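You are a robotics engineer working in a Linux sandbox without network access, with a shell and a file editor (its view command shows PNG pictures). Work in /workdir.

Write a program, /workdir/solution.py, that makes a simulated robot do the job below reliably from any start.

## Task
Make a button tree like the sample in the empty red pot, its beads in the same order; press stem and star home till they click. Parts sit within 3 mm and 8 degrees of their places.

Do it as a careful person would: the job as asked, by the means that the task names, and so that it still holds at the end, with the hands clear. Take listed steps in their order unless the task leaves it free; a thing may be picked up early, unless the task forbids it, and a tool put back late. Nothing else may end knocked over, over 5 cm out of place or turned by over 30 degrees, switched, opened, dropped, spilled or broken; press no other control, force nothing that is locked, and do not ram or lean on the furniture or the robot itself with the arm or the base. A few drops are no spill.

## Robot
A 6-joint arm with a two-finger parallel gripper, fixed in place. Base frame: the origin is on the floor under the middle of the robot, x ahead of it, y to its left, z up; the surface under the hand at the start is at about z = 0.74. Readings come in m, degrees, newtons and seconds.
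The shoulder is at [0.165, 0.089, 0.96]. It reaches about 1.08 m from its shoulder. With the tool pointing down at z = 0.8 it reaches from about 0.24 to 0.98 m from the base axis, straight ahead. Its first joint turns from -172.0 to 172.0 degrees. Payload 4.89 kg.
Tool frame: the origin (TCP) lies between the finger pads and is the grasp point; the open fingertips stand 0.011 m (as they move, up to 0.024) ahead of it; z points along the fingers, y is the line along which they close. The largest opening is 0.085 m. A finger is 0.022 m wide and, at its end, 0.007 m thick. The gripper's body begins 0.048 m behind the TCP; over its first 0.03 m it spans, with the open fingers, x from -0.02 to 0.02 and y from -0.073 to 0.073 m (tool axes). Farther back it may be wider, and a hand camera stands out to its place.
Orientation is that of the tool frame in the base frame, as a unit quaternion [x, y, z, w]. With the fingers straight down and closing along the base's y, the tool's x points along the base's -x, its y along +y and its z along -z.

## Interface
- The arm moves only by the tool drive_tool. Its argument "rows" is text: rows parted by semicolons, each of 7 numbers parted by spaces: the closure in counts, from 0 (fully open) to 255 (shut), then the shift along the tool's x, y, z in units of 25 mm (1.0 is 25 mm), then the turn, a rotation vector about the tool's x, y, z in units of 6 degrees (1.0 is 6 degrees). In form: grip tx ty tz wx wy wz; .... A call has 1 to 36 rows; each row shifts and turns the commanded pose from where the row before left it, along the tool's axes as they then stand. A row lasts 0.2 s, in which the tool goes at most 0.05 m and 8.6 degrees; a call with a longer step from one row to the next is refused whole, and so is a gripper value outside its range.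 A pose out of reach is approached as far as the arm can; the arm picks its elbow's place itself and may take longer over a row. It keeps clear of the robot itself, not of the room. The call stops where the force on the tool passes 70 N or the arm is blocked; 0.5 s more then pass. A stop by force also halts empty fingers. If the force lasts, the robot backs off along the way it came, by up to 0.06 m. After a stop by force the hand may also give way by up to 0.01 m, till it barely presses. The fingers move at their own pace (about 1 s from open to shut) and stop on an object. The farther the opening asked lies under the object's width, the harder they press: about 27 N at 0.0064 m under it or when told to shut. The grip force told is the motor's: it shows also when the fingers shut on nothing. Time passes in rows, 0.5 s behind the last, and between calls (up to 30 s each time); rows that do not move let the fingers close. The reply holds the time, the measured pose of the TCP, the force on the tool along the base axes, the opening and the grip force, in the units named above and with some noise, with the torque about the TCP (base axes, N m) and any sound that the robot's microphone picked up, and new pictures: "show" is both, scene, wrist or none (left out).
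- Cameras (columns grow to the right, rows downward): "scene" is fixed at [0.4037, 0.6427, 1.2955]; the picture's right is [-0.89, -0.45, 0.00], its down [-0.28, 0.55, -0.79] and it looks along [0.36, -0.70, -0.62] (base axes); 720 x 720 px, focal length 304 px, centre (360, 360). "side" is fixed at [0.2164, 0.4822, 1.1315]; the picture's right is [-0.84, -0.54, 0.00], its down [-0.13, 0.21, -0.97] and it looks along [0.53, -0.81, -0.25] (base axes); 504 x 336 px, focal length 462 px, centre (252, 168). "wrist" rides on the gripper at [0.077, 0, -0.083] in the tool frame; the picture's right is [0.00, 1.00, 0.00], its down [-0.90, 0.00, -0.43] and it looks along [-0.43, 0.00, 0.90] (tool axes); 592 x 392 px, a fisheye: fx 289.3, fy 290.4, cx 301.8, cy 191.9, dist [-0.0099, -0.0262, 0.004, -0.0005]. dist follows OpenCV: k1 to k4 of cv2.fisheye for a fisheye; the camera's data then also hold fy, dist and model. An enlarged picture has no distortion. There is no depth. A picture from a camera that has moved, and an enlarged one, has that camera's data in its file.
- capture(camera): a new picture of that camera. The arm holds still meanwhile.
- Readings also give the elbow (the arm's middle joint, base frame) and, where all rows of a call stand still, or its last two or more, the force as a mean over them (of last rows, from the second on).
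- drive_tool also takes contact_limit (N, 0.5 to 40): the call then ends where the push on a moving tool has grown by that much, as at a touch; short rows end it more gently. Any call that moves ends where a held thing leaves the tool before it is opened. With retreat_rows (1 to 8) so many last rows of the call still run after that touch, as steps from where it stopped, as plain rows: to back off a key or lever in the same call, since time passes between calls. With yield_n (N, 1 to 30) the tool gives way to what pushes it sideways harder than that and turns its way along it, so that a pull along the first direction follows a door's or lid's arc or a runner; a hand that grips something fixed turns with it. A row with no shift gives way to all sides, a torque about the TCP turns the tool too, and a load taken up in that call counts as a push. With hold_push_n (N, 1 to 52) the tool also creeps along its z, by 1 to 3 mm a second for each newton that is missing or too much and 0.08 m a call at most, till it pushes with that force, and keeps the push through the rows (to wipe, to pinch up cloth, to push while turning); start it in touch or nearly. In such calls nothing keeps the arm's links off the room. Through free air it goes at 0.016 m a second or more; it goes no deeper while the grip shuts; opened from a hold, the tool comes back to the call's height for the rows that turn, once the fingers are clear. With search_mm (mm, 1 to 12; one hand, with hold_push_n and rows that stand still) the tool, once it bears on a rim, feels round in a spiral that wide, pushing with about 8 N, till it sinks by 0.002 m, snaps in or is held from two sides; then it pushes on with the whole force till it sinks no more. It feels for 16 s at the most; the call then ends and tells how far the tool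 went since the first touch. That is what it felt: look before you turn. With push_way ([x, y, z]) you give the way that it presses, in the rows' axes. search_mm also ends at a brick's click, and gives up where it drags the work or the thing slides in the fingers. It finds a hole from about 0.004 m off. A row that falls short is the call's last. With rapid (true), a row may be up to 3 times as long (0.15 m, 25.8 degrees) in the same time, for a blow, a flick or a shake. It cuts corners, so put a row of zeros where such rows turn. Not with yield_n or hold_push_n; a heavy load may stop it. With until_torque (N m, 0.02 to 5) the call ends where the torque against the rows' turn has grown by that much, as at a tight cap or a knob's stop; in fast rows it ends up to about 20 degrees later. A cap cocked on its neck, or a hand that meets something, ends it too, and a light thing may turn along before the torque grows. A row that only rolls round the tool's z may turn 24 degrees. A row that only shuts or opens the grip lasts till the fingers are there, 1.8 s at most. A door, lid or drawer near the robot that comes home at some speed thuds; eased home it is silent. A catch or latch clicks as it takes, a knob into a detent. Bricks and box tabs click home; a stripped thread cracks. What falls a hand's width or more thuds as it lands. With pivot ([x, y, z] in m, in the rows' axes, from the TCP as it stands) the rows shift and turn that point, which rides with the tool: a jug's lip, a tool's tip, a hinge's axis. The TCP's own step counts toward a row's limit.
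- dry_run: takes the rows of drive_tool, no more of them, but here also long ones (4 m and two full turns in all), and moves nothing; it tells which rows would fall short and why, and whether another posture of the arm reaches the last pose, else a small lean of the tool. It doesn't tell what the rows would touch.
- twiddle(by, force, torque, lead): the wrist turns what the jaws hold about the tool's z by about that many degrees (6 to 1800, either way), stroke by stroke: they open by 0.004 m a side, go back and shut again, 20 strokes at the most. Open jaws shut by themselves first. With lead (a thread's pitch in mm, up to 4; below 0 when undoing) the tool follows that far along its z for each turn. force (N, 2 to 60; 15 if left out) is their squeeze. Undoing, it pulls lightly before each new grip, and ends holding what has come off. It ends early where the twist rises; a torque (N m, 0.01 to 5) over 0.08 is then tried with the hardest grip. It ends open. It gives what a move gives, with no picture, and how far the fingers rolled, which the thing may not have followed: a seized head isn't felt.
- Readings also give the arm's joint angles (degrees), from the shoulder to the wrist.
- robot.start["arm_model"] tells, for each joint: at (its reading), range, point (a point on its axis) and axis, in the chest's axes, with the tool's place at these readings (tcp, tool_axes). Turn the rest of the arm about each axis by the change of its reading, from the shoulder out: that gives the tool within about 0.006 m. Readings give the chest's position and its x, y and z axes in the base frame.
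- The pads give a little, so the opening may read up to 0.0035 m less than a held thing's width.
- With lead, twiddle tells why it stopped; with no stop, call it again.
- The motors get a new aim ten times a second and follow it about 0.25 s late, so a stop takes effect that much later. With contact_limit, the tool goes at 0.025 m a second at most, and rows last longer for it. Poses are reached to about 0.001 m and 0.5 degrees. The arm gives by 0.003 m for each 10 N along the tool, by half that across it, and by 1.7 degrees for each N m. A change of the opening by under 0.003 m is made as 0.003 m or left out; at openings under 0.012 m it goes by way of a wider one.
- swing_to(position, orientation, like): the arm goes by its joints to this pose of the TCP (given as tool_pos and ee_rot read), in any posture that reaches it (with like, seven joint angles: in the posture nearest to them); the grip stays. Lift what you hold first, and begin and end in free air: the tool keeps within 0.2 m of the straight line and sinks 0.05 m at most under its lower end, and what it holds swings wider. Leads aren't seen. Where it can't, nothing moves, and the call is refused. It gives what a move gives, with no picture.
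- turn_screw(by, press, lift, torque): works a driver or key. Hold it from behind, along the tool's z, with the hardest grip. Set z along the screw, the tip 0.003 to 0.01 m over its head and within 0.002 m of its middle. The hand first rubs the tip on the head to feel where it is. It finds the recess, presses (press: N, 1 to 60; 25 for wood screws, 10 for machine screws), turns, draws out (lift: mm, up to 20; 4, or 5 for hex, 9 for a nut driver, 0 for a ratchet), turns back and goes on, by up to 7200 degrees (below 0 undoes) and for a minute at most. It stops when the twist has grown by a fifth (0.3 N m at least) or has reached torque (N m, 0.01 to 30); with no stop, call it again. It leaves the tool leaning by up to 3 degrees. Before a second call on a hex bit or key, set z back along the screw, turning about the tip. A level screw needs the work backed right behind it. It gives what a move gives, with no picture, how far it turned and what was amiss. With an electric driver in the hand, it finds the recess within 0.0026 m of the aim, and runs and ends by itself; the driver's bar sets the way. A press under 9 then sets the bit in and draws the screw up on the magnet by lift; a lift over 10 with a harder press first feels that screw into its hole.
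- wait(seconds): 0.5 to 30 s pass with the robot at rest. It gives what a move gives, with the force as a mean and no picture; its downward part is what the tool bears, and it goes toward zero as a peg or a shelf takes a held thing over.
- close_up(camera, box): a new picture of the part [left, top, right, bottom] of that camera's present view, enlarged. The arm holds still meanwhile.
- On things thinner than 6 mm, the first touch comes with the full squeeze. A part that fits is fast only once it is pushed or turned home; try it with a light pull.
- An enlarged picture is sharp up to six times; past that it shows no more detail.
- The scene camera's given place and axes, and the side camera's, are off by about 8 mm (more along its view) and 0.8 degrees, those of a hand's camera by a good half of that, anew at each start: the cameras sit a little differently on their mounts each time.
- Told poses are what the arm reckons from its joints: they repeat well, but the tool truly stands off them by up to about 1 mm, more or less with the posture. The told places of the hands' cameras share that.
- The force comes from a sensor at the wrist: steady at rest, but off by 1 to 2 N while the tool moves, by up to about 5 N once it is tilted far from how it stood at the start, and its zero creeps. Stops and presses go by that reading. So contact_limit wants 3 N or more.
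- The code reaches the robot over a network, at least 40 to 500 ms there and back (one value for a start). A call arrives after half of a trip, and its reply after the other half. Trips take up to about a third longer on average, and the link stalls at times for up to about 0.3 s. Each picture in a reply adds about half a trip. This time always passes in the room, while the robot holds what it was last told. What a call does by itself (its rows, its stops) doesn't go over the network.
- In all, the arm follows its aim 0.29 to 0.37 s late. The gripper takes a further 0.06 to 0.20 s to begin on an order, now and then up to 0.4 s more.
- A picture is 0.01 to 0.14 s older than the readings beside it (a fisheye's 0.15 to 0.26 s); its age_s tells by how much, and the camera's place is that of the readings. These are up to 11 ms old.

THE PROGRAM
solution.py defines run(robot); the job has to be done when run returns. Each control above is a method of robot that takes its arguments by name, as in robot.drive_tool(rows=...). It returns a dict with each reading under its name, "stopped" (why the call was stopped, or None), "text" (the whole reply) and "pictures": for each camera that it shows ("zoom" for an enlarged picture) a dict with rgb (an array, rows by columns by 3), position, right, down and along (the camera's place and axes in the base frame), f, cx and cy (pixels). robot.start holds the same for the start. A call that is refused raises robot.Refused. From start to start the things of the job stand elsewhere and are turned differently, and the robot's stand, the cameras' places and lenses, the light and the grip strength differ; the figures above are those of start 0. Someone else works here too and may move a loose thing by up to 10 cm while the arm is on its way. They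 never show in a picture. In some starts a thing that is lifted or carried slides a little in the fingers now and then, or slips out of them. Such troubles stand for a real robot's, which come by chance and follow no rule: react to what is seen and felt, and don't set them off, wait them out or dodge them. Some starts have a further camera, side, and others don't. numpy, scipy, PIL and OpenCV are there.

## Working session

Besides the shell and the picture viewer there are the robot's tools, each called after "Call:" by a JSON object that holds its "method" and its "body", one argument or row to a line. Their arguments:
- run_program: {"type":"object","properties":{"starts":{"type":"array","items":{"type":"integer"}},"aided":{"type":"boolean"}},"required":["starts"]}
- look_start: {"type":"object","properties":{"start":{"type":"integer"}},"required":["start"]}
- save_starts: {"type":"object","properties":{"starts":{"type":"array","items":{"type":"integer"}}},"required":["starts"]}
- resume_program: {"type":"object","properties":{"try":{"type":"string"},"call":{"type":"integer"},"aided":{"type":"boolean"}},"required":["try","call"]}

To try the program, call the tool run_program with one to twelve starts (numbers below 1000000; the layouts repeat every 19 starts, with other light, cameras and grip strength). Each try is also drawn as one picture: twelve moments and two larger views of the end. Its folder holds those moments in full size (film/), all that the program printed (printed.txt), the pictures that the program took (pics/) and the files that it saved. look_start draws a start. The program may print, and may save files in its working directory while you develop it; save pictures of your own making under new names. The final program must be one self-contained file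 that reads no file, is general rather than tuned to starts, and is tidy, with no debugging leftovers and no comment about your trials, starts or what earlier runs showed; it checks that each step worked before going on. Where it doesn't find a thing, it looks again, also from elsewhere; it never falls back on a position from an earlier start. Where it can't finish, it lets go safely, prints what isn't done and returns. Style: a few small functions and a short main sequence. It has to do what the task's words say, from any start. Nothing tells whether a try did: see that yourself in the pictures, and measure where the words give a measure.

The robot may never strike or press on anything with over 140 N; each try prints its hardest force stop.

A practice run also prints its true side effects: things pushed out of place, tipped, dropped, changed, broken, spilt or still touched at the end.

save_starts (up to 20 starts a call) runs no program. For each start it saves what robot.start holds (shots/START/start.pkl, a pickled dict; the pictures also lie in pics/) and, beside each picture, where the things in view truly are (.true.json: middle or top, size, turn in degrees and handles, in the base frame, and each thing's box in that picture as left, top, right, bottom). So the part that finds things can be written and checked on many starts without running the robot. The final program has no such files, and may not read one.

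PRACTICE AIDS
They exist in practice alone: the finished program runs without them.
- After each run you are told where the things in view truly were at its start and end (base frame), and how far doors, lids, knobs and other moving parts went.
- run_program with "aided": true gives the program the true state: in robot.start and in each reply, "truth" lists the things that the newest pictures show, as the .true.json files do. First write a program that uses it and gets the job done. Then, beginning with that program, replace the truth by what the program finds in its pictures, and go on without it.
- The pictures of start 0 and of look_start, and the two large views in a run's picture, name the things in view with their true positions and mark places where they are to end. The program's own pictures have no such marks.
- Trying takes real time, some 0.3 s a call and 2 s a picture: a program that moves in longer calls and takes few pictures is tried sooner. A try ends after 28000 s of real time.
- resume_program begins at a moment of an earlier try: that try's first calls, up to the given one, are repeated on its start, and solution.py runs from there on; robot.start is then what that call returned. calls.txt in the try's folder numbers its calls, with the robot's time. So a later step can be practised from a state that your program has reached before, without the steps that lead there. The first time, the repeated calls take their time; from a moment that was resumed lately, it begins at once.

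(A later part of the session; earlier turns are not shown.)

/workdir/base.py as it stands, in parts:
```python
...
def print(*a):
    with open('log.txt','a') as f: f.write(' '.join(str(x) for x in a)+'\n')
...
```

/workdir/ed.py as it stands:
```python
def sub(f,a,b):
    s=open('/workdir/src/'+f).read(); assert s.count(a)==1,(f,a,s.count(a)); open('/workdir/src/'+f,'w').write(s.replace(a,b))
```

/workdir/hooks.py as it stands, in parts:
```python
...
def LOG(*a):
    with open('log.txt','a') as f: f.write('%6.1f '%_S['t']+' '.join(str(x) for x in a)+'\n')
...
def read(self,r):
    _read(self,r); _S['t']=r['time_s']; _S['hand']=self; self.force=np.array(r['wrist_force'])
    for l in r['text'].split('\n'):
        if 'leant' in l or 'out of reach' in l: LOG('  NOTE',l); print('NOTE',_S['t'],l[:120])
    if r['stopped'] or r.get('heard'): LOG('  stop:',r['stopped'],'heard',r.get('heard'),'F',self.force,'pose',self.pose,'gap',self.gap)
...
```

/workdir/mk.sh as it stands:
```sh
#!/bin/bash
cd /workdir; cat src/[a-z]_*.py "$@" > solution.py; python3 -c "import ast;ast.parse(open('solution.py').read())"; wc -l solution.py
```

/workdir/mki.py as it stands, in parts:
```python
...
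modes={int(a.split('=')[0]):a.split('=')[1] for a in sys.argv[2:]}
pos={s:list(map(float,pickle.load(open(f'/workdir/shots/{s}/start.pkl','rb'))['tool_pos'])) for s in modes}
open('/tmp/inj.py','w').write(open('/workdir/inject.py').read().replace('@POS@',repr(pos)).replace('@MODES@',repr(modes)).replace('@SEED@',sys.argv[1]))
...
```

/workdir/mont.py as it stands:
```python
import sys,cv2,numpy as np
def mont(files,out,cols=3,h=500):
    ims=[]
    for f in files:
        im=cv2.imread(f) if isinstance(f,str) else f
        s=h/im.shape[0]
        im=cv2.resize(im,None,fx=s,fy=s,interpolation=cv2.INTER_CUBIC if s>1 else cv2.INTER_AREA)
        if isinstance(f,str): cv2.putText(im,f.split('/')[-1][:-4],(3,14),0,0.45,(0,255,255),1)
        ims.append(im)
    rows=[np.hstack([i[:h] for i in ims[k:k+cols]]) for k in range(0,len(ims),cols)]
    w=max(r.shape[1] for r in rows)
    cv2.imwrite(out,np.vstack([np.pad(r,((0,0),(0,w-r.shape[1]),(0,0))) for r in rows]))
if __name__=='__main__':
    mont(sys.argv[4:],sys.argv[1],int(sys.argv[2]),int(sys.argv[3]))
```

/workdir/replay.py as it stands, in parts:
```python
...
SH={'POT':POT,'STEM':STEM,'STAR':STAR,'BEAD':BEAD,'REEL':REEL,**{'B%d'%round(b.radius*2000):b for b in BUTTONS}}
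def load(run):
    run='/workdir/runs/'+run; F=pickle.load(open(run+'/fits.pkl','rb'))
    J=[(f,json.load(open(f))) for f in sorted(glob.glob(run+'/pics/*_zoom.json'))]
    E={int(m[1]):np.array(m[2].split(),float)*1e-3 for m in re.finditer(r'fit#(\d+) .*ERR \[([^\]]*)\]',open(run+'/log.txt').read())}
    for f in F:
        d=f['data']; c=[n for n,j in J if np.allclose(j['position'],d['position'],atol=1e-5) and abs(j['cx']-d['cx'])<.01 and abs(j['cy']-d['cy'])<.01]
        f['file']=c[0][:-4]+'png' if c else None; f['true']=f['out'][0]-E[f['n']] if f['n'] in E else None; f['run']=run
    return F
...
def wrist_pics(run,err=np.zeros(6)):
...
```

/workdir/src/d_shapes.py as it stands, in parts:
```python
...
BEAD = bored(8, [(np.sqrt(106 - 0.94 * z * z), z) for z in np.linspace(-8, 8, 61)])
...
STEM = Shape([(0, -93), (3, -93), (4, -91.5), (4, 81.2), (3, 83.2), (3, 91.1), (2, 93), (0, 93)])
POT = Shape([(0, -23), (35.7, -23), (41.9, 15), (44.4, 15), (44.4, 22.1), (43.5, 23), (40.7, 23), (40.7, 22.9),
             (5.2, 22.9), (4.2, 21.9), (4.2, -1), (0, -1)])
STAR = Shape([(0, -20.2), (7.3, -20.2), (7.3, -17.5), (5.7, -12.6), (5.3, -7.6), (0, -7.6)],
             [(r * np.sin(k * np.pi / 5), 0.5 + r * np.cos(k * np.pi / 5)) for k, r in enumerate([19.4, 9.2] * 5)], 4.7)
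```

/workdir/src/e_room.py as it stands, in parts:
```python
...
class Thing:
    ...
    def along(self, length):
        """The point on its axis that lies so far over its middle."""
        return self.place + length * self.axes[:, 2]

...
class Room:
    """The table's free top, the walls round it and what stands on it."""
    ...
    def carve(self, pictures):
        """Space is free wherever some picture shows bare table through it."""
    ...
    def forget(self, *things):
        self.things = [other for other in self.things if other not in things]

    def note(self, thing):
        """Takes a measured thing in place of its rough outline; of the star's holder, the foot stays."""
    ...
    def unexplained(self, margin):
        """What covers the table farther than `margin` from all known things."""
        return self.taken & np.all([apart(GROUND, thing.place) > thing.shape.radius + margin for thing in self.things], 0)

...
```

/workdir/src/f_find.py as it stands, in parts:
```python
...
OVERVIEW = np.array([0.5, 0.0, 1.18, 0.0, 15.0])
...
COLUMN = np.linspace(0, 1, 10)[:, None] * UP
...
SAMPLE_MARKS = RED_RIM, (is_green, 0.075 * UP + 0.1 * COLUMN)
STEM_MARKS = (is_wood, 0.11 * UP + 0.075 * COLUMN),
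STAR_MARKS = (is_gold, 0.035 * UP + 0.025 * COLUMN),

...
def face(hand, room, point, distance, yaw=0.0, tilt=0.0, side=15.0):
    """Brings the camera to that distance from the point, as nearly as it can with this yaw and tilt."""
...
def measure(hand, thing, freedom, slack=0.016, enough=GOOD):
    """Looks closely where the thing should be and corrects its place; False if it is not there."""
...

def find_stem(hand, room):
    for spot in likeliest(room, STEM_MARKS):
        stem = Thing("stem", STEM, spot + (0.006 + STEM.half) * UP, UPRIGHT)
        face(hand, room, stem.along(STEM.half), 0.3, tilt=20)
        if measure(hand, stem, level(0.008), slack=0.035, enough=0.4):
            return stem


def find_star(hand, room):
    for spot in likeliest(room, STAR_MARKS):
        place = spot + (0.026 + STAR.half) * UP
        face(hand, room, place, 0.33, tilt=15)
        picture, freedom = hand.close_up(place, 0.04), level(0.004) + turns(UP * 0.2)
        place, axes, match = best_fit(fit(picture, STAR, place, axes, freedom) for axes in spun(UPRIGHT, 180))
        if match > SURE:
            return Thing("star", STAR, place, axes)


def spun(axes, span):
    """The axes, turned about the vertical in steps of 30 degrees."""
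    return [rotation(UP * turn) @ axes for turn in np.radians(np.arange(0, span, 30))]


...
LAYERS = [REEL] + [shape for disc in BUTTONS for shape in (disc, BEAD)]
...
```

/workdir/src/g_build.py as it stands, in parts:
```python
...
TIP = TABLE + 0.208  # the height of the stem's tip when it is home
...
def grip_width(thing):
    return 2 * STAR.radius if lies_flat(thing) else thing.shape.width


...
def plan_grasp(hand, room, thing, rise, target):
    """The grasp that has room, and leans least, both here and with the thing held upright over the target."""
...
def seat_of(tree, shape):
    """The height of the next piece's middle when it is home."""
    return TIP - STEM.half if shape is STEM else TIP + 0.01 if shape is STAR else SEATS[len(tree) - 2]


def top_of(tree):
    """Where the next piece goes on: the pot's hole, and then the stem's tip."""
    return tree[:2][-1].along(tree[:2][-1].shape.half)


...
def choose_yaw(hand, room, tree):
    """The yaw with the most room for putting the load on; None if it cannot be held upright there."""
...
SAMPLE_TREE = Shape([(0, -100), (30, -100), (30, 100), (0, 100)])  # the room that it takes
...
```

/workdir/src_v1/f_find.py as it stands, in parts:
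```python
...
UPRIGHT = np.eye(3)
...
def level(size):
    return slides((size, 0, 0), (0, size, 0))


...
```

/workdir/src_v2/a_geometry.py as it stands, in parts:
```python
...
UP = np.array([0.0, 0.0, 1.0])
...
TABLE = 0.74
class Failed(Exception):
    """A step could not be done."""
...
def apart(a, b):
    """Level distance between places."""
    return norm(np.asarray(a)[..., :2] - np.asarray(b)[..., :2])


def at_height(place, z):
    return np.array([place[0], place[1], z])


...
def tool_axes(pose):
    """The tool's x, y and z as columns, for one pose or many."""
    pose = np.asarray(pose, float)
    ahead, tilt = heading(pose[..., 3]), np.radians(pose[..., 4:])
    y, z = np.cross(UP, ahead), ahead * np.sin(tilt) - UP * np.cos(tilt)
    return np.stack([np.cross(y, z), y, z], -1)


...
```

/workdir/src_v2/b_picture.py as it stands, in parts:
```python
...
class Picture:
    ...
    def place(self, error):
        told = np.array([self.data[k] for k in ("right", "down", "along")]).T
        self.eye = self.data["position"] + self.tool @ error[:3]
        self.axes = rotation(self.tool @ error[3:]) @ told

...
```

View /workdir/v/m.png

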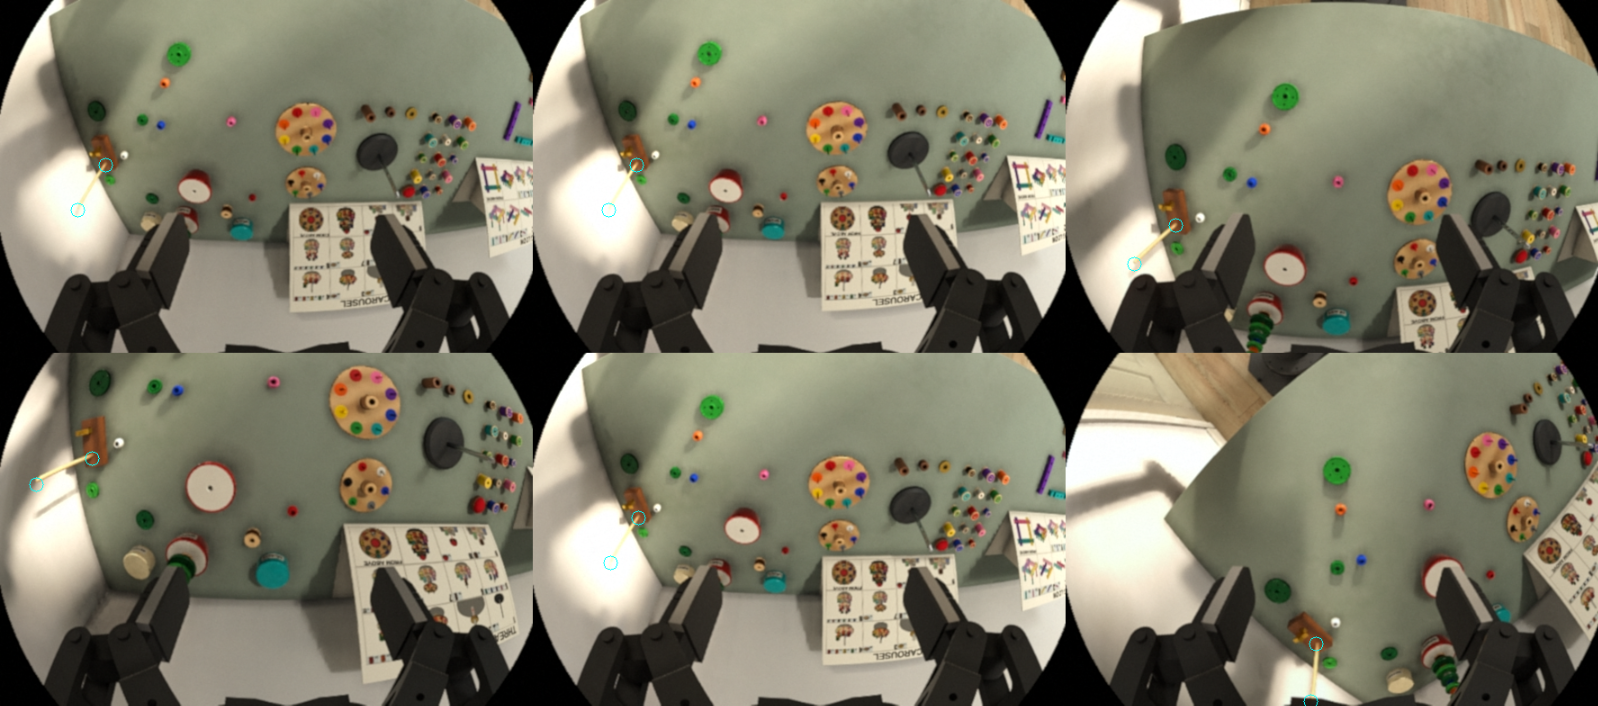

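Call:
{"method": "save_starts", "body": {
  "starts": [100,101,102,103,104,105,106,107,108,109,110,111,112,113,114,115,116,117,118,119]
}}

```text
shots/100: start.pkl, pics/000_scene.true.json, pics/000_wrist.true.json, pics/000_side.true.json
shots/101: start.pkl, pics/000_scene.true.json, pics/000_wrist.true.json, pics/000_side.true.json
shots/102: start.pkl, pics/000_scene.true.json, pics/000_wrist.true.json, pics/000_side.true.json
shots/103: start.pkl, pics/000_scene.true.json, pics/000_wrist.true.json, pics/000_side.true.json
shots/104: start.pkl, pics/000_scene.true.json, pics/000_wrist.true.json, pics/000_side.true.json
shots/105: start.pkl, pics/000_scene.true.json, pics/000_wrist.true.json, pics/000_side.true.json
shots/106: start.pkl, pics/000_scene.true.json, pics/000_wrist.true.json, pics/000_side.true.json
shots/107: start.pkl, pics/000_scene.true.json, pics/000_wrist.true.json, pics/000_side.true.json
shots/108: start.pkl, pics/000_scene.true.json, pics/000_wrist.true.json, pics/000_side.true.json
shots/109: start.pkl, pics/000_scene.true.json, pics/000_wrist.true.json, pics/000_side.true.json
shots/110: start.pkl, pics/000_scene.true.json, pics/000_wrist.true.json, pics/000_side.true.json
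shots/111: start.pkl, pics/000_scene.true.json, pics/000_wrist.true.json, pics/000_side.true.json
shots/112: start.pkl, pics/000_scene.true.json, pics/000_wrist.true.json, pics/000_side.true.json
shots/113: start.pkl, pics/000_scene.true.json, pics/000_wrist.true.json, pics/000_side.true.json
shots/114: start.pkl, pics/000_scene.true.json, pics/000_wrist.true.json, pics/000_side.true.json
shots/115: start.pkl, pics/000_scene.true.json, pics/000_wrist.true.json, pics/000_side.true.json
shots/116: start.pkl, pics/000_scene.true.json, pics/000_wrist.true.json, pics/000_side.true.json
shots/117: start.pkl, pics/000_scene.true.json, pics/000_wrist.true.json, pics/000_side.true.json
shots/118: start.pkl, pics/000_scene.true.json, pics/000_wrist.true.json, pics/000_side.true.json
shots/119: start.pkl, pics/000_scene.true.json, pics/000_wrist.true.json, pics/000_side.true.json
```

Call:
{"method": "save_starts", "body": {
  "starts": [120,121,122,123,124,125,126,127,128,129,130,131,132,133,134,135,136,137,138,139]
}}

```text
shots/120: start.pkl, pics/000_scene.true.json, pics/000_wrist.true.json, pics/000_side.true.json
shots/121: start.pkl, pics/000_scene.true.json, pics/000_wrist.true.json, pics/000_side.true.json
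shots/122: start.pkl, pics/000_scene.true.json, pics/000_wrist.true.json, pics/000_side.true.json
shots/123: start.pkl, pics/000_scene.true.json, pics/000_wrist.true.json, pics/000_side.true.json
shots/124: start.pkl, pics/000_scene.true.json, pics/000_wrist.true.json, pics/000_side.true.json
shots/125: start.pkl, pics/000_scene.true.json, pics/000_wrist.true.json, pics/000_side.true.json
shots/126: start.pkl, pics/000_scene.true.json, pics/000_wrist.true.json, pics/000_side.true.json
shots/127: start.pkl, pics/000_scene.true.json, pics/000_wrist.true.json, pics/000_side.true.json
shots/128: start.pkl, pics/000_scene.true.json, pics/000_wrist.true.json, pics/000_side.true.json
shots/129: start.pkl, pics/000_scene.true.json, pics/000_wrist.true.json, pics/000_side.true.json
shots/130: start.pkl, pics/000_scene.true.json, pics/000_wrist.true.json, pics/000_side.true.json
shots/131: start.pkl, pics/000_scene.true.json, pics/000_wrist.true.json, pics/000_side.true.json
shots/132: start.pkl, pics/000_scene.true.json, pics/000_wrist.true.json, pics/000_side.true.json
shots/133: start.pkl, pics/000_scene.true.json, pics/000_wrist.true.json, pics/000_side.true.json
shots/134: start.pkl, pics/000_scene.true.json, pics/000_wrist.true.json, pics/000_side.true.json
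shots/135: start.pkl, pics/000_scene.true.json, pics/000_wrist.true.json, pics/000_side.true.json
shots/136: start.pkl, pics/000_scene.true.json, pics/000_wrist.true.json, pics/000_side.true.json
shots/137: start.pkl, pics/000_scene.true.json, pics/000_wrist.true.json, pics/000_side.true.json
shots/138: start.pkl, pics/000_scene.true.json, pics/000_wrist.true.json, pics/000_side.true.json
shots/139: start.pkl, pics/000_scene.true.json, pics/000_wrist.true.json, pics/000_side.true.json
```

Call:
{"method": "save_starts", "body": {
  "starts": [140,141,142,143,144,145,146,147,148,149,150,151,152,153,154,155,156,157,158,159]
}}

```text
shots/140: start.pkl, pics/000_scene.true.json, pics/000_wrist.true.json, pics/000_side.true.json
shots/141: start.pkl, pics/000_scene.true.json, pics/000_wrist.true.json, pics/000_side.true.json
shots/142: start.pkl, pics/000_scene.true.json, pics/000_wrist.true.json, pics/000_side.true.json
shots/143: start.pkl, pics/000_scene.true.json, pics/000_wrist.true.json, pics/000_side.true.json
shots/144: start.pkl, pics/000_scene.true.json, pics/000_wrist.true.json, pics/000_side.true.json
shots/145: start.pkl, pics/000_scene.true.json, pics/000_wrist.true.json, pics/000_side.true.json
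shots/146: start.pkl, pics/000_scene.true.json, pics/000_wrist.true.json, pics/000_side.true.json
shots/147: start.pkl, pics/000_scene.true.json, pics/000_wrist.true.json, pics/000_side.true.json
shots/148: start.pkl, pics/000_scene.true.json, pics/000_wrist.true.json, pics/000_side.true.json
shots/149: start.pkl, pics/000_scene.true.json, pics/000_wrist.true.json, pics/000_side.true.json
shots/150: start.pkl, pics/000_scene.true.json, pics/000_wrist.true.json, pics/000_side.true.json
shots/151: start.pkl, pics/000_scene.true.json, pics/000_wrist.true.json, pics/000_side.true.json
shots/152: start.pkl, pics/000_scene.true.json, pics/000_wrist.true.json, pics/000_side.true.json
shots/153: start.pkl, pics/000_scene.true.json, pics/000_wrist.true.json, pics/000_side.true.json
shots/154: start.pkl, pics/000_scene.true.json, pics/000_wrist.true.json, pics/000_side.true.json
shots/155: start.pkl, pics/000_scene.true.json, pics/000_wrist.true.json, pics/000_side.true.json
shots/156: start.pkl, pics/000_scene.true.json, pics/000_wrist.true.json, pics/000_side.true.json
shots/157: start.pkl, pics/000_scene.true.json, pics/000_wrist.true.json, pics/000_side.true.json
shots/158: start.pkl, pics/000_scene.true.json, pics/000_wrist.true.json, pics/000_side.true.json
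shots/159: start.pkl, pics/000_scene.true.json, pics/000_wrist.true.json, pics/000_side.true.json
```

```bash
cd /workdir && python3 - <<'EOF'
from dev import *
ims=[]
for s in range(100,160):
    st=pickle.load(open(f'shots/{s}/start.pkl','rb')); im=cv2.resize(st['pictures']['wrist']['rgb'][:,:,::-1],(200,132),interpolation=cv2.INTER_AREA)
    cv2.putText(im,str(s),(3,14),0,0.5,(0,255,255),1); ims.append(im)
cv2.imwrite('v/m.png',np.vstack([np.hstack(ims[k:k+8]+[ims[0]*0]*(8-len(ims[k:k+8]))) for k in range(0,60,8)]))
EOF
```

```text
(no output)
```

View /workdir/v/m.png

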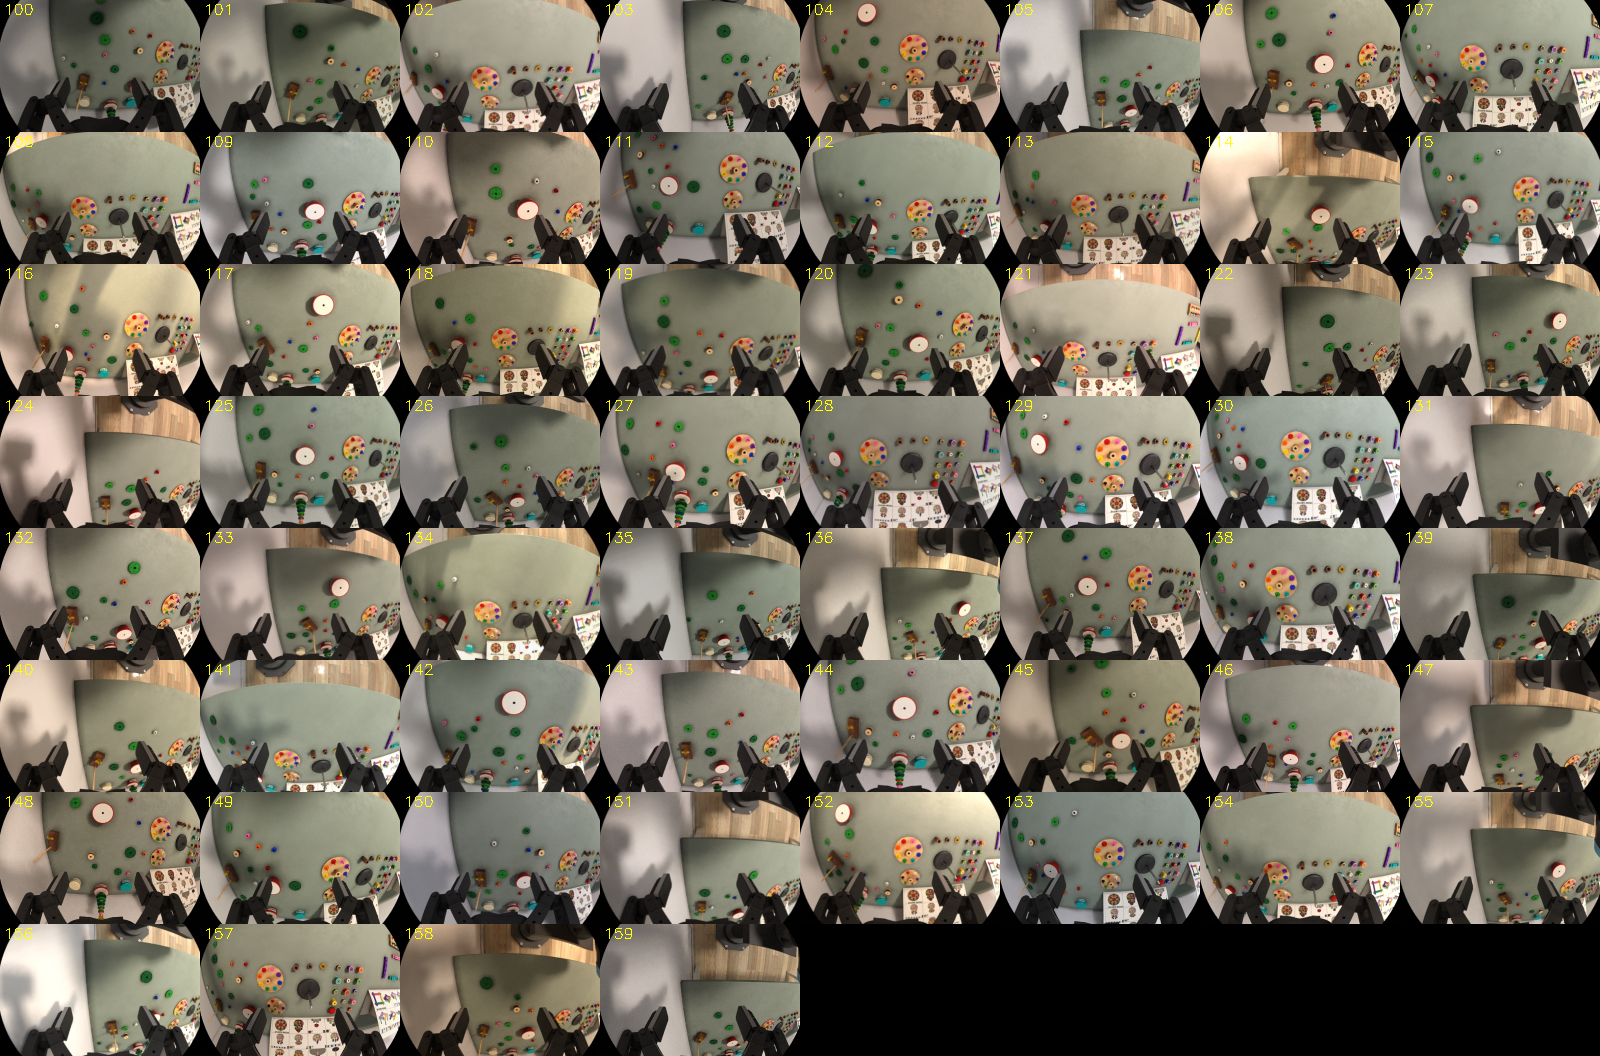

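```bash
cd /workdir && python3 - <<'EOF'
import json,glob,numpy as np
o=[]
for s in range(19):
    T=json.load(open(f'/workdir/shots/{s}/pics/000_scene.true.json')); T=T if isinstance(T,list) else T['things']
    d={t['name']:t for t in T}; a,b=d['tree star'],d['tree stem']; v=np.array(b['centre'])-a['centre']
    k=[k for k in a if 'turn' in k or 'yaw' in k][0]
    o.append((round(np.hypot(*v[:2]),4),round(np.degrees(np.arctan2(v[1],v[0]))-a[k])))
print(o)
EOF
python3 - <<'EOF'
from ed import sub
sub('f_find.py','''STEM_MARKS = (is_wood, 0.11 * UP + 0.075 * COLUMN),
''','')
s=open('src/f_find.py').read()
a=s.index('def find_stem('); b=s.index('def find_star('); c=s.index('def spun(')
s=s[:a]+s[b:c]+'''def find_stem(hand, room):
    """The stem stands in one holder with the star, before one of its faces."""
    star = find_star(hand, room)
    for side in (0.052, -0.052) if star else ():
        stem = Thing("stem", STEM, at_height(star.place + side * star.axes[:, 1], TABLE + 0.006 + STEM.half), UPRIGHT)
        face(hand, room, stem.along(STEM.half), 0.22, tilt=10)
        if measure(hand, stem, level(0.003), enough=0.4):
            return stem


'''+s[c:]
open('src/f_find.py','w').write(s)
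EOF
cat > /tmp/stock.py <<'EOF'

_ts=take_stock
def take_stock(hand,room):
    try: pot,pieces=_ts(hand,room)
    finally: LOG('ROOM',room.low,room.high,room.middle)
    LOG('ORDER',[p.colour.round(2).tolist() for p in pieces if p.shape is BEAD])
    for p in pieces:
        try: LOG('PLAN',p.name,plan_grasp(hand,room,p,0.04,at_height(pot.place,TIP)))
        except Failed as e: LOG('PLAN FAILED',p.name,p.place); print('PLAN FAILED',p.name)
    raise Failed('test over')
EOF
./mk.sh hooks.py /tmp/stock.py
```

```text
[(np.float64(0.053), 90), (np.float64(0.0515), 90), (np.float64(0.0524), 91), (np.float64(0.0523), 90), (np.float64(0.052), 89), (np.float64(0.0525), 89), (np.float64(0.0516), 89), (np.float64(0.0519), 88), (np.float64(0.0528), 89), (np.float64(0.052), 90), (np.float64(0.0511), 89), (np.float64(0.0522), 89), (np.float64(0.0514), 90), (np.float64(0.0514), 91), (np.float64(0.0512), 90), (np.float64(0.0519), 90), (np.float64(0.0523), 90), (np.float64(0.052), 90), (np.float64(0.052), 90)]
1307 solution.py
```

Call:
{"method": "run_program", "body": {
  "starts": [18,114,116,118,121,134,152,156],
  "aided": true
}}

```text
start 18: the program ran to its end; ended at 158 s after 63 calls; force stops 0; side effects: none; picture: runs/026_start18/film.png
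truly, at the start (base frame, m): empty tree pot middle [0.861, -0.203, 0.763], turned -154.0 degrees; trunk reel middle [0.972, -0.136, 0.753], turned 140.0 degrees; largest tree button middle [0.636, -0.443, 0.745], turned 41.0 degrees; barrel bead middle [0.918, -0.06, 0.748], turned -56.0 degrees; large tree button middle [0.527, -0.191, 0.745], turned -98.0 degrees; barrel bead middle [0.772, -0.398, 0.748], turned 93.0 degrees; medium tree button middle [0.937, -0.365, 0.745], turned 7.0 degrees; barrel bead middle [0.688, -0.263, 0.748], turned 102.0 degrees; small tree button middle [0.865, -0.494, 0.744], turned 2.0 degrees; barrel bead middle [0.586, -0.231, 0.748], turned -57.0 degrees; smallest tree button middle [0.673, -0.31, 0.744], turned 148.0 degrees; barrel bead middle [0.685, -0.096, 0.748], turned -82.0 degrees; tree stem middle [0.785, -0.461, 0.839], turned -92.0 degrees; tree star middle [0.733, -0.459, 0.786], turned -92.0 degrees; large turntable middle [0.71, 0.068, 0.757], turned -65.0 degrees; long spacer middle [0.65, 0.197, 0.762], turned -90.0 degrees
truly, at the end (base frame, m): empty tree pot middle [0.861, -0.203, 0.763], turned -154.0 degrees; trunk reel middle [0.972, -0.136, 0.753], turned 140.0 degrees; largest tree button middle [0.636, -0.443, 0.745], turned 41.0 degrees; barrel bead middle [0.918, -0.06, 0.748], turned -56.0 degrees; large tree button middle [0.527, -0.191, 0.745], turned -98.0 degrees; barrel bead middle [0.772, -0.398, 0.748], turned 93.0 degrees; medium tree button middle [0.937, -0.365, 0.745], turned 7.0 degrees; barrel bead middle [0.688, -0.263, 0.748], turned 102.0 degrees; small tree button middle [0.865, -0.494, 0.744], turned 2.0 degrees; barrel bead middle [0.586, -0.231, 0.748], turned -57.0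 degrees; smallest tree button middle [0.673, -0.31, 0.744], turned 148.0 degrees; barrel bead middle [0.685, -0.096, 0.748], turned -82.0 degrees; tree stem middle [0.785, -0.461, 0.839], turned -92.0 degrees; tree star middle [0.733, -0.459, 0.786], turned -92.0 degrees
The tree is not done, as test over. 0 of its 13 pieces are on.

start 114: the program ran to its end; ended at 171 s after 67 calls; force stops 0; side effects: none; picture: runs/026_start114/film.png
truly, at the start (base frame, m): empty tree pot middle [0.458, -0.27, 0.763], turned -95.0 degrees; trunk reel middle [0.918, -0.099, 0.753], turned 71.0 degrees; largest tree button middle [0.811, -0.508, 0.745], turned -101.0 degrees; barrel bead middle [0.763, -0.288, 0.748], turned -88.0 degrees; large tree button middle [0.565, -0.267, 0.745], turned 176.0 degrees; barrel bead middle [0.855, -0.1, 0.748], turned 87.0 degrees; medium tree button middle [0.799, -0.412, 0.745], turned -127.0 degrees; barrel bead middle [0.8, -0.225, 0.748], turned 86.0 degrees; small tree button middle [0.593, -0.438, 0.744], turned -26.0 degrees; barrel bead middle [0.678, -0.302, 0.748], turned 147.0 degrees; smallest tree button middle [0.871, -0.379, 0.744], turned -79.0 degrees; barrel bead middle [0.908, -0.168, 0.748], turned 126.0 degrees; tree stem middle [0.721, -0.377, 0.839], turned -54.0 degrees; tree star middle [0.678, -0.408, 0.786], turned -54.0 degrees
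truly, at the end (base frame, m): empty tree pot middle [0.458, -0.27, 0.763], turned -95.0 degrees; trunk reel middle [0.918, -0.099, 0.753], turned 71.0 degrees; largest tree button middle [0.811, -0.508, 0.745], turned -101.0 degrees; barrel bead middle [0.763, -0.288, 0.748], turned -88.0 degrees; large tree button middle [0.565, -0.267, 0.745], turned 176.0 degrees; barrel bead middle [0.855, -0.1, 0.748], turned 87.0 degrees; medium tree button middle [0.799, -0.412, 0.745], turned -127.0 degrees; barrel bead middle [0.8, -0.225, 0.748], turned 86.0 degrees; small tree button middle [0.593, -0.438, 0.744], turned -26.0 degrees; barrel bead middle [0.678, -0.302, 0.748], turned 147.0 degrees; smallest tree button middle [0.871, -0.379, 0.744], turned -79.0 degrees; barrel bead middle [0.908, -0.168, 0.748], turned 126.0 degrees; tree stem middle [0.721, -0.377, 0.839], turned -54.0 degrees; tree star middle [0.678, -0.408, 0.786], turned -54.0 degrees
PLAN FAILED star
The tree is not done, as test over. 0 of its 13 pieces are on.

start 116: the program ran to its end; ended at 162 s after 63 calls; force stops 0; side effects: none; picture: runs/026_start116/film.png
truly, at the start (base frame, m): empty tree pot middle [0.825, -0.311, 0.763], turned 112.0 degrees; trunk reel middle [0.713, -0.087, 0.753], turned -24.0 degrees; largest tree button middle [0.888, -0.047, 0.745], turned 69.0 degrees; barrel bead middle [0.88, -0.188, 0.748], turned -22.0 degrees; large tree button middle [0.497, -0.404, 0.745], turned -73.0 degrees; barrel bead middle [0.661, -0.345, 0.748], turned -23.0 degrees; medium tree button middle [0.576, -0.24, 0.745], turned 103.0 degrees; barrel bead middle [0.839, -0.201, 0.748], turned -143.0 degrees; small tree button middle [0.702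, -0.192, 0.744], turned 15.0 degrees; barrel bead middle [0.482, -0.198, 0.748], turned -34.0 degrees; smallest tree button middle [0.652, -0.532, 0.744], turned -26.0 degrees; barrel bead middle [0.782, -0.162, 0.748], turned 46.0 degrees; tree stem middle [0.809, -0.459, 0.839], turned -104.0 degrees; tree star middle [0.758, -0.447, 0.786], turned -104.0 degrees; large turntable middle [0.66, 0.068, 0.757], turned -65.0 degrees
truly, at the end (base frame, m): empty tree pot middle [0.825, -0.311, 0.763], turned 112.0 degrees; trunk reel middle [0.713, -0.087, 0.753], turned -24.0 degrees; largest tree button middle [0.888, -0.047, 0.745], turned 69.0 degrees; barrel bead middle [0.88, -0.188, 0.748], turned -22.0 degrees; large tree button middle [0.497, -0.404, 0.745], turned -73.0 degrees; barrel bead middle [0.661, -0.345, 0.748], turned -23.0 degrees; medium tree button middle [0.576, -0.24, 0.745], turned 103.0 degrees; barrel bead middle [0.839, -0.201, 0.748], turned -143.0 degrees; small tree button middle [0.702, -0.192, 0.744], turned 15.0 degrees; barrel bead middle [0.482, -0.198, 0.748], turned -34.0 degrees; smallest tree button middle [0.652, -0.532, 0.744], turned -26.0 degrees; barrel bead middle [0.782, -0.162, 0.748], turned 46.0 degrees; tree stem middle [0.809, -0.459, 0.839], turned -104.0 degrees; tree star middle [0.758, -0.447, 0.786], turned -104.0 degrees
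The tree is not done, as test over. 0 of its 13 pieces are on.

start 118: the program ran to its end; ended at 198 s after 69 calls; force stops 0; side effects: none; picture: runs/026_start118/film.png
truly, at the start (base frame, m): empty tree pot middle [0.634, -0.036, 0.763], turned -30.0 degrees; trunk reel middle [0.795, -0.175, 0.753], turned 132.0 degrees; largest tree button middle [0.4, -0.123, 0.745], turned -119.0 degrees; barrel bead middle [0.64, 0.054, 0.748], turned 76.0 degrees; large tree button middle [0.493, 0.045, 0.745], turned 34.0 degrees; barrel bead middle [0.693, -0.128, 0.748], turned 80.0 degrees; medium tree button middle [0.772, -0.006, 0.745], turned 94.0 degrees; barrel bead middle [0.51, -0.044, 0.748], turned 152.0 degrees; small tree button middle [0.726, -0.189, 0.744], turned -58.0 degrees; barrel bead middle [0.832, 0.022, 0.748], turned 22.0 degrees; smallest tree button middle [0.888, -0.352, 0.744], turned 24.0 degrees; barrel bead middle [0.846, 0.096, 0.748], turned -7.0 degrees; tree stem middle [0.732, -0.26, 0.839], turned -78.0 degrees; tree star middle [0.681, -0.27, 0.786], turned -78.0 degrees; long spacer middle [0.55, 0.347, 0.762], turned -90.0 degrees; large turntable middle [0.61, 0.218, 0.757], turned -65.0 degrees
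truly, at the end (base frame, m): empty tree pot middle [0.634, -0.036, 0.763], turned -30.0 degrees; trunk reel middle [0.795, -0.175, 0.753], turned 132.0 degrees; largest tree button middle [0.4, -0.123, 0.745], turned -119.0 degrees; barrel bead middle [0.64, 0.054, 0.748], turned 76.0 degrees; large tree button middle [0.493, 0.045, 0.745], turned 34.0 degrees; barrel bead middle [0.693, -0.128, 0.748], turned 80.0 degrees; medium tree button middle [0.772, -0.006, 0.745], turned 94.0 degrees; barrel bead middle [0.51, -0.044, 0.748], turned 152.0 degrees; small tree button middle [0.726, -0.189, 0.744], turned -58.0 degrees; barrel bead middle [0.832, 0.022, 0.748], turned 22.0 degrees; smallest tree button middle [0.888, -0.352, 0.744], turned 24.0 degrees; barrel bead middle [0.846, 0.096, 0.748], turned -7.0 degrees; tree stem middle [0.732, -0.26, 0.839], turned -78.0 degrees; tree star middle [0.681, -0.27, 0.786], turned -78.0 degrees
PLAN FAILED button
The tree is not done, as test over. 0 of its 13 pieces are on.

start 121: the program ran to its end; ended at 172 s after 63 calls; force stops 0; side effects: none; picture: runs/026_start121/film.png
truly, at the start (base frame, m): empty tree pot middle [0.801, -0.179, 0.763], turned -87.0 degrees; trunk reel middle [0.904, -0.092, 0.753], turned -116.0 degrees; largest tree button middle [0.816, -0.313, 0.745], turned 6.0 degrees; barrel bead middle [0.748, -0.017, 0.748], turned -111.0 degrees; large tree button middle [0.658, -0.222, 0.745], turned -179.0 degrees; barrel bead middle [0.576, -0.12, 0.748], turned 43.0 degrees; medium tree button middle [0.544, -0.306, 0.745], turned 86.0 degrees; barrel bead middle [0.732, -0.098, 0.748], turned 147.0 degrees; small tree button middle [0.939, -0.245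, 0.744], turned 2.0 degrees; barrel bead middle [0.873, -0.041, 0.748], turned 79.0 degrees; smallest tree button middle [0.799, -0.056, 0.744], turned 89.0 degrees; barrel bead middle [0.881, -0.181, 0.748], turned -80.0 degrees; tree stem middle [0.762, -0.424, 0.839], turned -116.0 degrees; tree star middle [0.716, -0.4, 0.786], turned -116.0 degrees; long spacer middle [0.65, 0.247, 0.762], turned -90.0 degrees; short spacer middle [0.65, 0.306, 0.748], turned -90.0 degrees
truly, at the end (base frame, m): empty tree pot middle [0.801, -0.179, 0.763], turned -87.0 degrees; trunk reel middle [0.904, -0.092, 0.753], turned -116.0 degrees; largest tree button middle [0.816, -0.313, 0.745], turned 6.0 degrees; barrel bead middle [0.748, -0.017, 0.748], turned -111.0 degrees; large tree button middle [0.658, -0.222, 0.745], turned -179.0 degrees; barrel bead middle [0.576, -0.12, 0.748], turned 43.0 degrees; medium tree button middle [0.544, -0.306, 0.745], turned 86.0 degrees; barrel bead middle [0.732, -0.098, 0.748], turned 147.0 degrees; small tree button middle [0.939, -0.245, 0.744], turned 2.0 degrees; barrel bead middle [0.873, -0.041, 0.748], turned 79.0 degrees; smallest tree button middle [0.799, -0.056, 0.744], turned 89.0 degrees; barrel bead middle [0.881, -0.181, 0.748], turned -80.0 degrees; tree stem middle [0.762, -0.424, 0.839], turned -116.0 degrees; tree star middle [0.716, -0.4, 0.786], turned -116.0 degrees
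The tree is not done, as test over. 0 of its 13 pieces are on.

start 134: the program ran to its end; ended at 170 s after 63 calls; force stops 0; side effects: none; picture: runs/026_start134/film.png
truly, at the start (base frame, m): empty tree pot middle [0.732, -0.165, 0.763], turned -7.0 degrees; trunk reel middle [0.588, -0.263, 0.753], turned -18.0 degrees; largest tree button middle [0.46, -0.406, 0.745], turned 73.0 degrees; barrel bead middle [0.87, -0.046, 0.748], turned -58.0 degrees; large tree button middle [0.555, -0.363, 0.745], turned -177.0 degrees; barrel bead middle [0.479, -0.022, 0.748], turned 52.0 degrees; medium tree button middle [0.92, -0.442, 0.745], turned 102.0 degrees; barrel bead middle [0.792, -0.257, 0.748], turned -67.0 degrees; small tree button middle [0.506, -0.115, 0.744], turned -180.0 degrees; barrel bead middle [0.918, -0.145, 0.748], turned -51.0 degrees; smallest tree button middle [0.593, -0.199, 0.744], turned 113.0 degrees; barrel bead middle [0.723, -0.275, 0.748], turned -85.0 degrees; tree stem middle [0.824, -0.365, 0.839], turned -119.0 degrees; tree star middle [0.779, -0.34, 0.786], turned -119.0 degrees; long spacer middle [0.6, 0.247, 0.762], turned -90.0 degrees; short spacer middle [0.6, 0.306, 0.748], turned -90.0 degrees
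truly, at the end (base frame, m): empty tree pot middle [0.732, -0.165, 0.763], turned -7.0 degrees; trunk reel middle [0.588, -0.263, 0.753], turned -18.0 degrees; largest tree button middle [0.46, -0.406, 0.745], turned 73.0 degrees; barrel bead middle [0.87, -0.046, 0.748], turned -58.0 degrees; large tree button middle [0.555, -0.363, 0.745], turned -177.0 degrees; barrel bead middle [0.479, -0.022, 0.748], turned 52.0 degrees; medium tree button middle [0.92, -0.442, 0.745], turned 102.0 degrees; barrel bead middle [0.792, -0.257, 0.748], turned -67.0 degrees; small tree button middle [0.506, -0.115, 0.744], turned -180.0 degrees; barrel bead middle [0.918, -0.145, 0.748], turned -51.0 degrees; smallest tree button middle [0.593, -0.199, 0.744], turned 113.0 degrees; barrel bead middle [0.723, -0.275, 0.748], turned -85.0 degrees; tree stem middle [0.824, -0.365, 0.839], turned -119.0 degrees; tree star middle [0.779, -0.34, 0.786], turned -119.0 degrees
The tree is not done, as test over. 0 of its 13 pieces are on.

start 152: the program ran to its end; ended at 192 s after 69 calls; force stops 0; side effects: none; picture: runs/026_start152/film.png
truly, at the start (base frame, m): empty tree pot middle [0.458, -0.27, 0.763], turned -95.0 degrees; trunk reel middle [0.918, -0.099, 0.753], turned 71.0 degrees; largest tree button middle [0.811, -0.508, 0.745], turned -101.0 degrees; barrel bead middle [0.763, -0.288, 0.748], turned -88.0 degrees; large tree button middle [0.565, -0.267, 0.745], turned 176.0 degrees; barrel bead middle [0.855, -0.1, 0.748], turned 87.0 degrees; medium tree button middle [0.799, -0.412, 0.745], turned -127.0 degrees; barrel bead middle [0.8, -0.225, 0.748], turned 86.0 degrees; small tree button middle [0.593, -0.438, 0.744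], turned -26.0 degrees; barrel bead middle [0.678, -0.302, 0.748], turned 147.0 degrees; smallest tree button middle [0.871, -0.379, 0.744], turned -79.0 degrees; barrel bead middle [0.908, -0.168, 0.748], turned 126.0 degrees; tree stem middle [0.721, -0.377, 0.839], turned -54.0 degrees; tree star middle [0.678, -0.408, 0.786], turned -54.0 degrees; large turntable middle [0.66, 0.018, 0.757], turned -65.0 degrees; long spacer middle [0.6, 0.147, 0.762], turned -90.0 degrees
truly, at the end (base frame, m): empty tree pot middle [0.458, -0.27, 0.763], turned -95.0 degrees; trunk reel middle [0.918, -0.099, 0.753], turned 71.0 degrees; largest tree button middle [0.811, -0.508, 0.745], turned -101.0 degrees; barrel bead middle [0.763, -0.288, 0.748], turned -88.0 degrees; large tree button middle [0.565, -0.267, 0.745], turned 176.0 degrees; barrel bead middle [0.855, -0.1, 0.748], turned 87.0 degrees; medium tree button middle [0.799, -0.412, 0.745], turned -127.0 degrees; barrel bead middle [0.8, -0.225, 0.748], turned 86.0 degrees; small tree button middle [0.593, -0.438, 0.744], turned -26.0 degrees; barrel bead middle [0.678, -0.302, 0.748], turned 147.0 degrees; smallest tree button middle [0.871, -0.379, 0.744], turned -79.0 degrees; barrel bead middle [0.908, -0.168, 0.748], turned 126.0 degrees; tree stem middle [0.721, -0.377, 0.839], turned -54.0 degrees; tree star middle [0.678, -0.408, 0.786], turned -54.0 degrees
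PLAN FAILED star
The tree is not done, as test over. 0 of its 13 pieces are on.

start 156: the program ran to its end; ended at 176 s after 69 calls; force stops 0; side effects: none; picture: runs/026_start156/film.png
truly, at the start (base frame, m): empty tree pot middle [0.634, -0.036, 0.763], turned -30.0 degrees; trunk reel middle [0.795, -0.175, 0.753], turned 132.0 degrees; largest tree button middle [0.4, -0.123, 0.745], turned -119.0 degrees; barrel bead middle [0.64, 0.054, 0.748], turned 76.0 degrees; large tree button middle [0.493, 0.045, 0.745], turned 34.0 degrees; barrel bead middle [0.693, -0.128, 0.748], turned 80.0 degrees; medium tree button middle [0.772, -0.006, 0.745], turned 94.0 degrees; barrel bead middle [0.51, -0.044, 0.748], turned 152.0 degrees; small tree button middle [0.726, -0.189, 0.744], turned -58.0 degrees; barrel bead middle [0.832, 0.022, 0.748], turned 22.0 degrees; smallest tree button middle [0.888, -0.352, 0.744], turned 24.0 degrees; barrel bead middle [0.846, 0.096, 0.748], turned -7.0 degrees; tree stem middle [0.732, -0.26, 0.839], turned -78.0 degrees; tree star middle [0.681, -0.27, 0.786], turned -78.0 degrees
truly, at the end (base frame, m): empty tree pot middle [0.634, -0.036, 0.763], turned -30.0 degrees; trunk reel middle [0.795, -0.175, 0.753], turned 132.0 degrees; largest tree button middle [0.4, -0.123, 0.745], turned -119.0 degrees; barrel bead middle [0.64, 0.054, 0.748], turned 76.0 degrees; large tree button middle [0.493, 0.045, 0.745], turned 34.0 degrees; barrel bead middle [0.693, -0.128, 0.748], turned 80.0 degrees; medium tree button middle [0.772, -0.006, 0.745], turned 94.0 degrees; barrel bead middle [0.51, -0.044, 0.748], turned 152.0 degrees; small tree button middle [0.726, -0.189, 0.744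], turned -58.0 degrees; barrel bead middle [0.832, 0.022, 0.748], turned 22.0 degrees; smallest tree button middle [0.888, -0.352, 0.744], turned 24.0 degrees; barrel bead middle [0.846, 0.096, 0.748], turned -7.0 degrees; tree stem middle [0.732, -0.26, 0.839], turned -78.0 degrees; tree star middle [0.681, -0.27, 0.786], turned -78.0 degrees
PLAN FAILED button
The tree is not done, as test over. 0 of its 13 pieces are on.
```

```bash
cd /workdir && for r in runs/026_*; do echo $r $(grep -E "STAR|STEM" $r/log.txt | sed 's/.*fit#[0-9]* \([A-Z]*\) m=\([0-9.]*\).*/\1 \2/' | awk '$1=="STEM"||$2>0.4' | tr '\n' ' ') "| surveys" $(grep -c "survey" $r/log.txt) $(grep "PLAN FAILED" $r/log.txt | cut -c20-) $(grep ROOM $r/log.txt | cut -c12-); done
cat > sim.py <<'EOF'
from replay import *
import copy
def room_of(run):
    log=open(f'/workdir/runs/{run}/log.txt').read()
    err=np.array(re.findall(r'-> \[([^\]]*)\] \[[^\]]*0.763 *\]',log)[0].split(),float)*1e-3
    W=wrist_pics(run,err); room=Room(W[1]); room.carve(W[2:7])
    F=pickle.load(open(f'/workdir/runs/{run}/fits.pkl','rb'))
    pots=[f for f in F if f['shape']=='POT' and f['out'][2]>0.3]
    sample=Thing('pot',POT,at_height(pots[0]['out'][0],0.763),UPRIGHT); pot=Thing('pot',POT,at_height(pots[1]['out'][0],0.763),UPRIGHT)
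    room.note(sample); room.note(Thing("sample tree", SAMPLE_TREE, sample.along(0.12), UPRIGHT)); room.note(pot)
    T=[]
    for f in sorted(F,key=lambda f:-f['out'][2]):
        sh=SH.get(f['shape'])
        if sh in (POT,None) or f['out'][2]<0.45 or f['out'][0][2]>0.84 or (sh not in (STEM,STAR) and f['out'][0][2]>0.76): continue
        if not any(apart(f['out'][0],t.place)<0.02 or (t.shape is sh and sh is not BEAD) for t in T): T.append(Thing(f['shape'],sh,f['out'][0],f['out'][1]))
    for t in T: room.note(t)
    beads=iter([t for t in T if t.shape is BEAD]); by={t.shape:t for t in T}
    room.clutter=room.unexplained(0.01)
    return room,pot,[by[STEM]]+[next(beads) if s is BEAD else by[s] for s in LAYERS]+[by[STAR]]
def plan_all(room,pot,pieces,verbose=False):
    tree=[pot]; out=[]
    for t in pieces:
        w=grip_width(t); hand=types.SimpleNamespace(gap=w+(0.025 if t.shape is STEM else 0.016),pose=OVERVIEW)
        try:
            g=plan_grasp(hand,room,t,0.056 if t.shape is STEM else 0.04,top_of(tree)); ax=tool_axes(g); room.forget(t)
            hand.gap=w; hand.load=Thing(t.name,t.shape,(t.place-g[:3])@ax*[1,0,1],ax.T@t.axes); y=choose_yaw(hand,room,tree)
            out.append('%s:%d/%d>%s'%(t.name,g[3],g[4],y))
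        except Failed as e: out.append('%s:FAIL%s'%(t.name,t.place[:2].round(3))); room.forget(t)
        t.place=at_height(pot.place,seat_of(tree,t.shape)); t.axes=UPRIGHT; room.note(t); tree.append(t)
    return out
if __name__=='__main__':
    for run in sys.argv[1:]: print(run,' '.join(plan_all(*room_of(run))))
EOF
python3 sim.py 026_start118 026_start156 026_start114 026_start18
```

```text
runs/026_start114 STAR 0.73 STAR 0.74 STAR 0.74 STEM 0.07 STEM 0.58 STAR 0.73 STAR 0.73 STAR 0.73 | surveys 1 star [ 0.6779 -0.4062 0.7862] [ 0.2905 -0.5945] [1.089 0.604] [ 0.7762 -0.2425 0.74 ]
runs/026_start116 STAR 0.66 STAR 0.66 STEM 0.15 STEM 0.59 STAR 0.65 STAR 0.65 STAR 0.65 | surveys 1 [ 0.293 -0.5495] [1.0915 0.604 ] [ 0.7 -0.185 0.74 ]
runs/026_start118 STAR 0.70 STAR 0.70 STEM 0.12 STEM 0.55 STAR 0.72 STAR 0.72 | surveys 1 button [ 0.8889 -0.3514 0.7445] [ 0.283 -0.3995] [1.044 0.534] [ 0.7388 -0.0758 0.74 ]
runs/026_start121 STAR 0.67 STAR 0.67 STAR 0.67 STEM 0.17 STEM 0.59 STAR 0.68 STAR 0.67 STAR 0.67 | surveys 1 [ 0.343 -0.497] [1.1415 0.604 ] [ 0.83 -0.1162 0.74 ]
runs/026_start134 STAR 0.70 STAR 0.71 STAR 0.71 STEM 0.13 STEM 0.55 STAR 0.69 STAR 0.69 STAR 0.69 | surveys 1 [ 0.293 -0.497] [1.0915 0.604 ] [ 0.6887 -0.1662 0.74 ]
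runs/026_start152 STAR 0.75 STAR 0.75 STAR 0.75 STEM 0.12 STEM 0.57 STAR 0.76 STAR 0.76 STAR 0.76 | surveys 1 star [ 0.6791 -0.4087 0.7862] [ 0.298 -0.5995] [1.0915 0.604 ] [ 0.7125 -0.265 0.74 ]
runs/026_start156 STAR 0.70 STAR 0.70 STEM 0.22 STEM 0.55 STAR 0.73 STAR 0.73 | surveys 1 button [ 0.8878 -0.3534 0.7445] [ 0.243 -0.397] [1.0415 0.604 ] [ 0.69 -0.0025 0.74 ]
runs/026_start18 STAR 0.63 STAR 0.63 STAR 0.63 STEM 0.12 STEM 0.60 STAR 0.64 STAR 0.65 STAR 0.65 | surveys 1 [ 0.3355 -0.5445] [1.1365 0.604 ] [ 0.715 -0.2075 0.74 ]
026_start118 STEM:-30/5>0.0 REEL:0/0>0.0 B58:170/35>40.0 BEAD:0/0>0.0 B50:0/-15>0.0 BEAD:0/0>0.0 B43:-10/0>0.0 BEAD:-10/0>0.0 B36:-60/0>0.0 BEAD:-10/-10>0.0 B29:-80/25>0.0 BEAD:40/-5>0.0 STAR:-78/5>0.0
026_start156 STEM:-40/5>0.0 REEL:0/0>0.0 B58:-10/-20>0.0 BEAD:0/0>0.0 B50:0/-5>0.0 BEAD:0/0>0.0 B43:-10/0>0.0 BEAD:0/0>0.0 B36:-60/0>0.0 BEAD:0/0>0.0 B29:-70/30>0.0 BEAD:40/-5>0.0 STAR:-78/5>0.0
026_start114 STEM:0/0>0.0 REEL:0/0>0.0 B58:-60/10>30.0 BEAD:-30/5>20.0 B50:-40/-5>0.0 BEAD:0/0>0.0 B43:0/0>0.0 BEAD:0/0>0.0 B36:0/0>0.0 BEAD:0/0>0.0 B29:0/0>0.0 BEAD:0/0>0.0 STAR:-54/0>0.0
026_start18 STEM:-70/10>0.0 REEL:40/5>0.0 B58:0/0>0.0 BEAD:0/0>0.0 B50:0/0>0.0 BEAD:70/0>0.0 B43:-10/10>0.0 BEAD:40/0>0.0 B36:-80/20>0.0 BEAD:0/0>0.0 B29:0/0>0.0 BEAD:0/5>0.0 STAR:-91/10>0.0
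```

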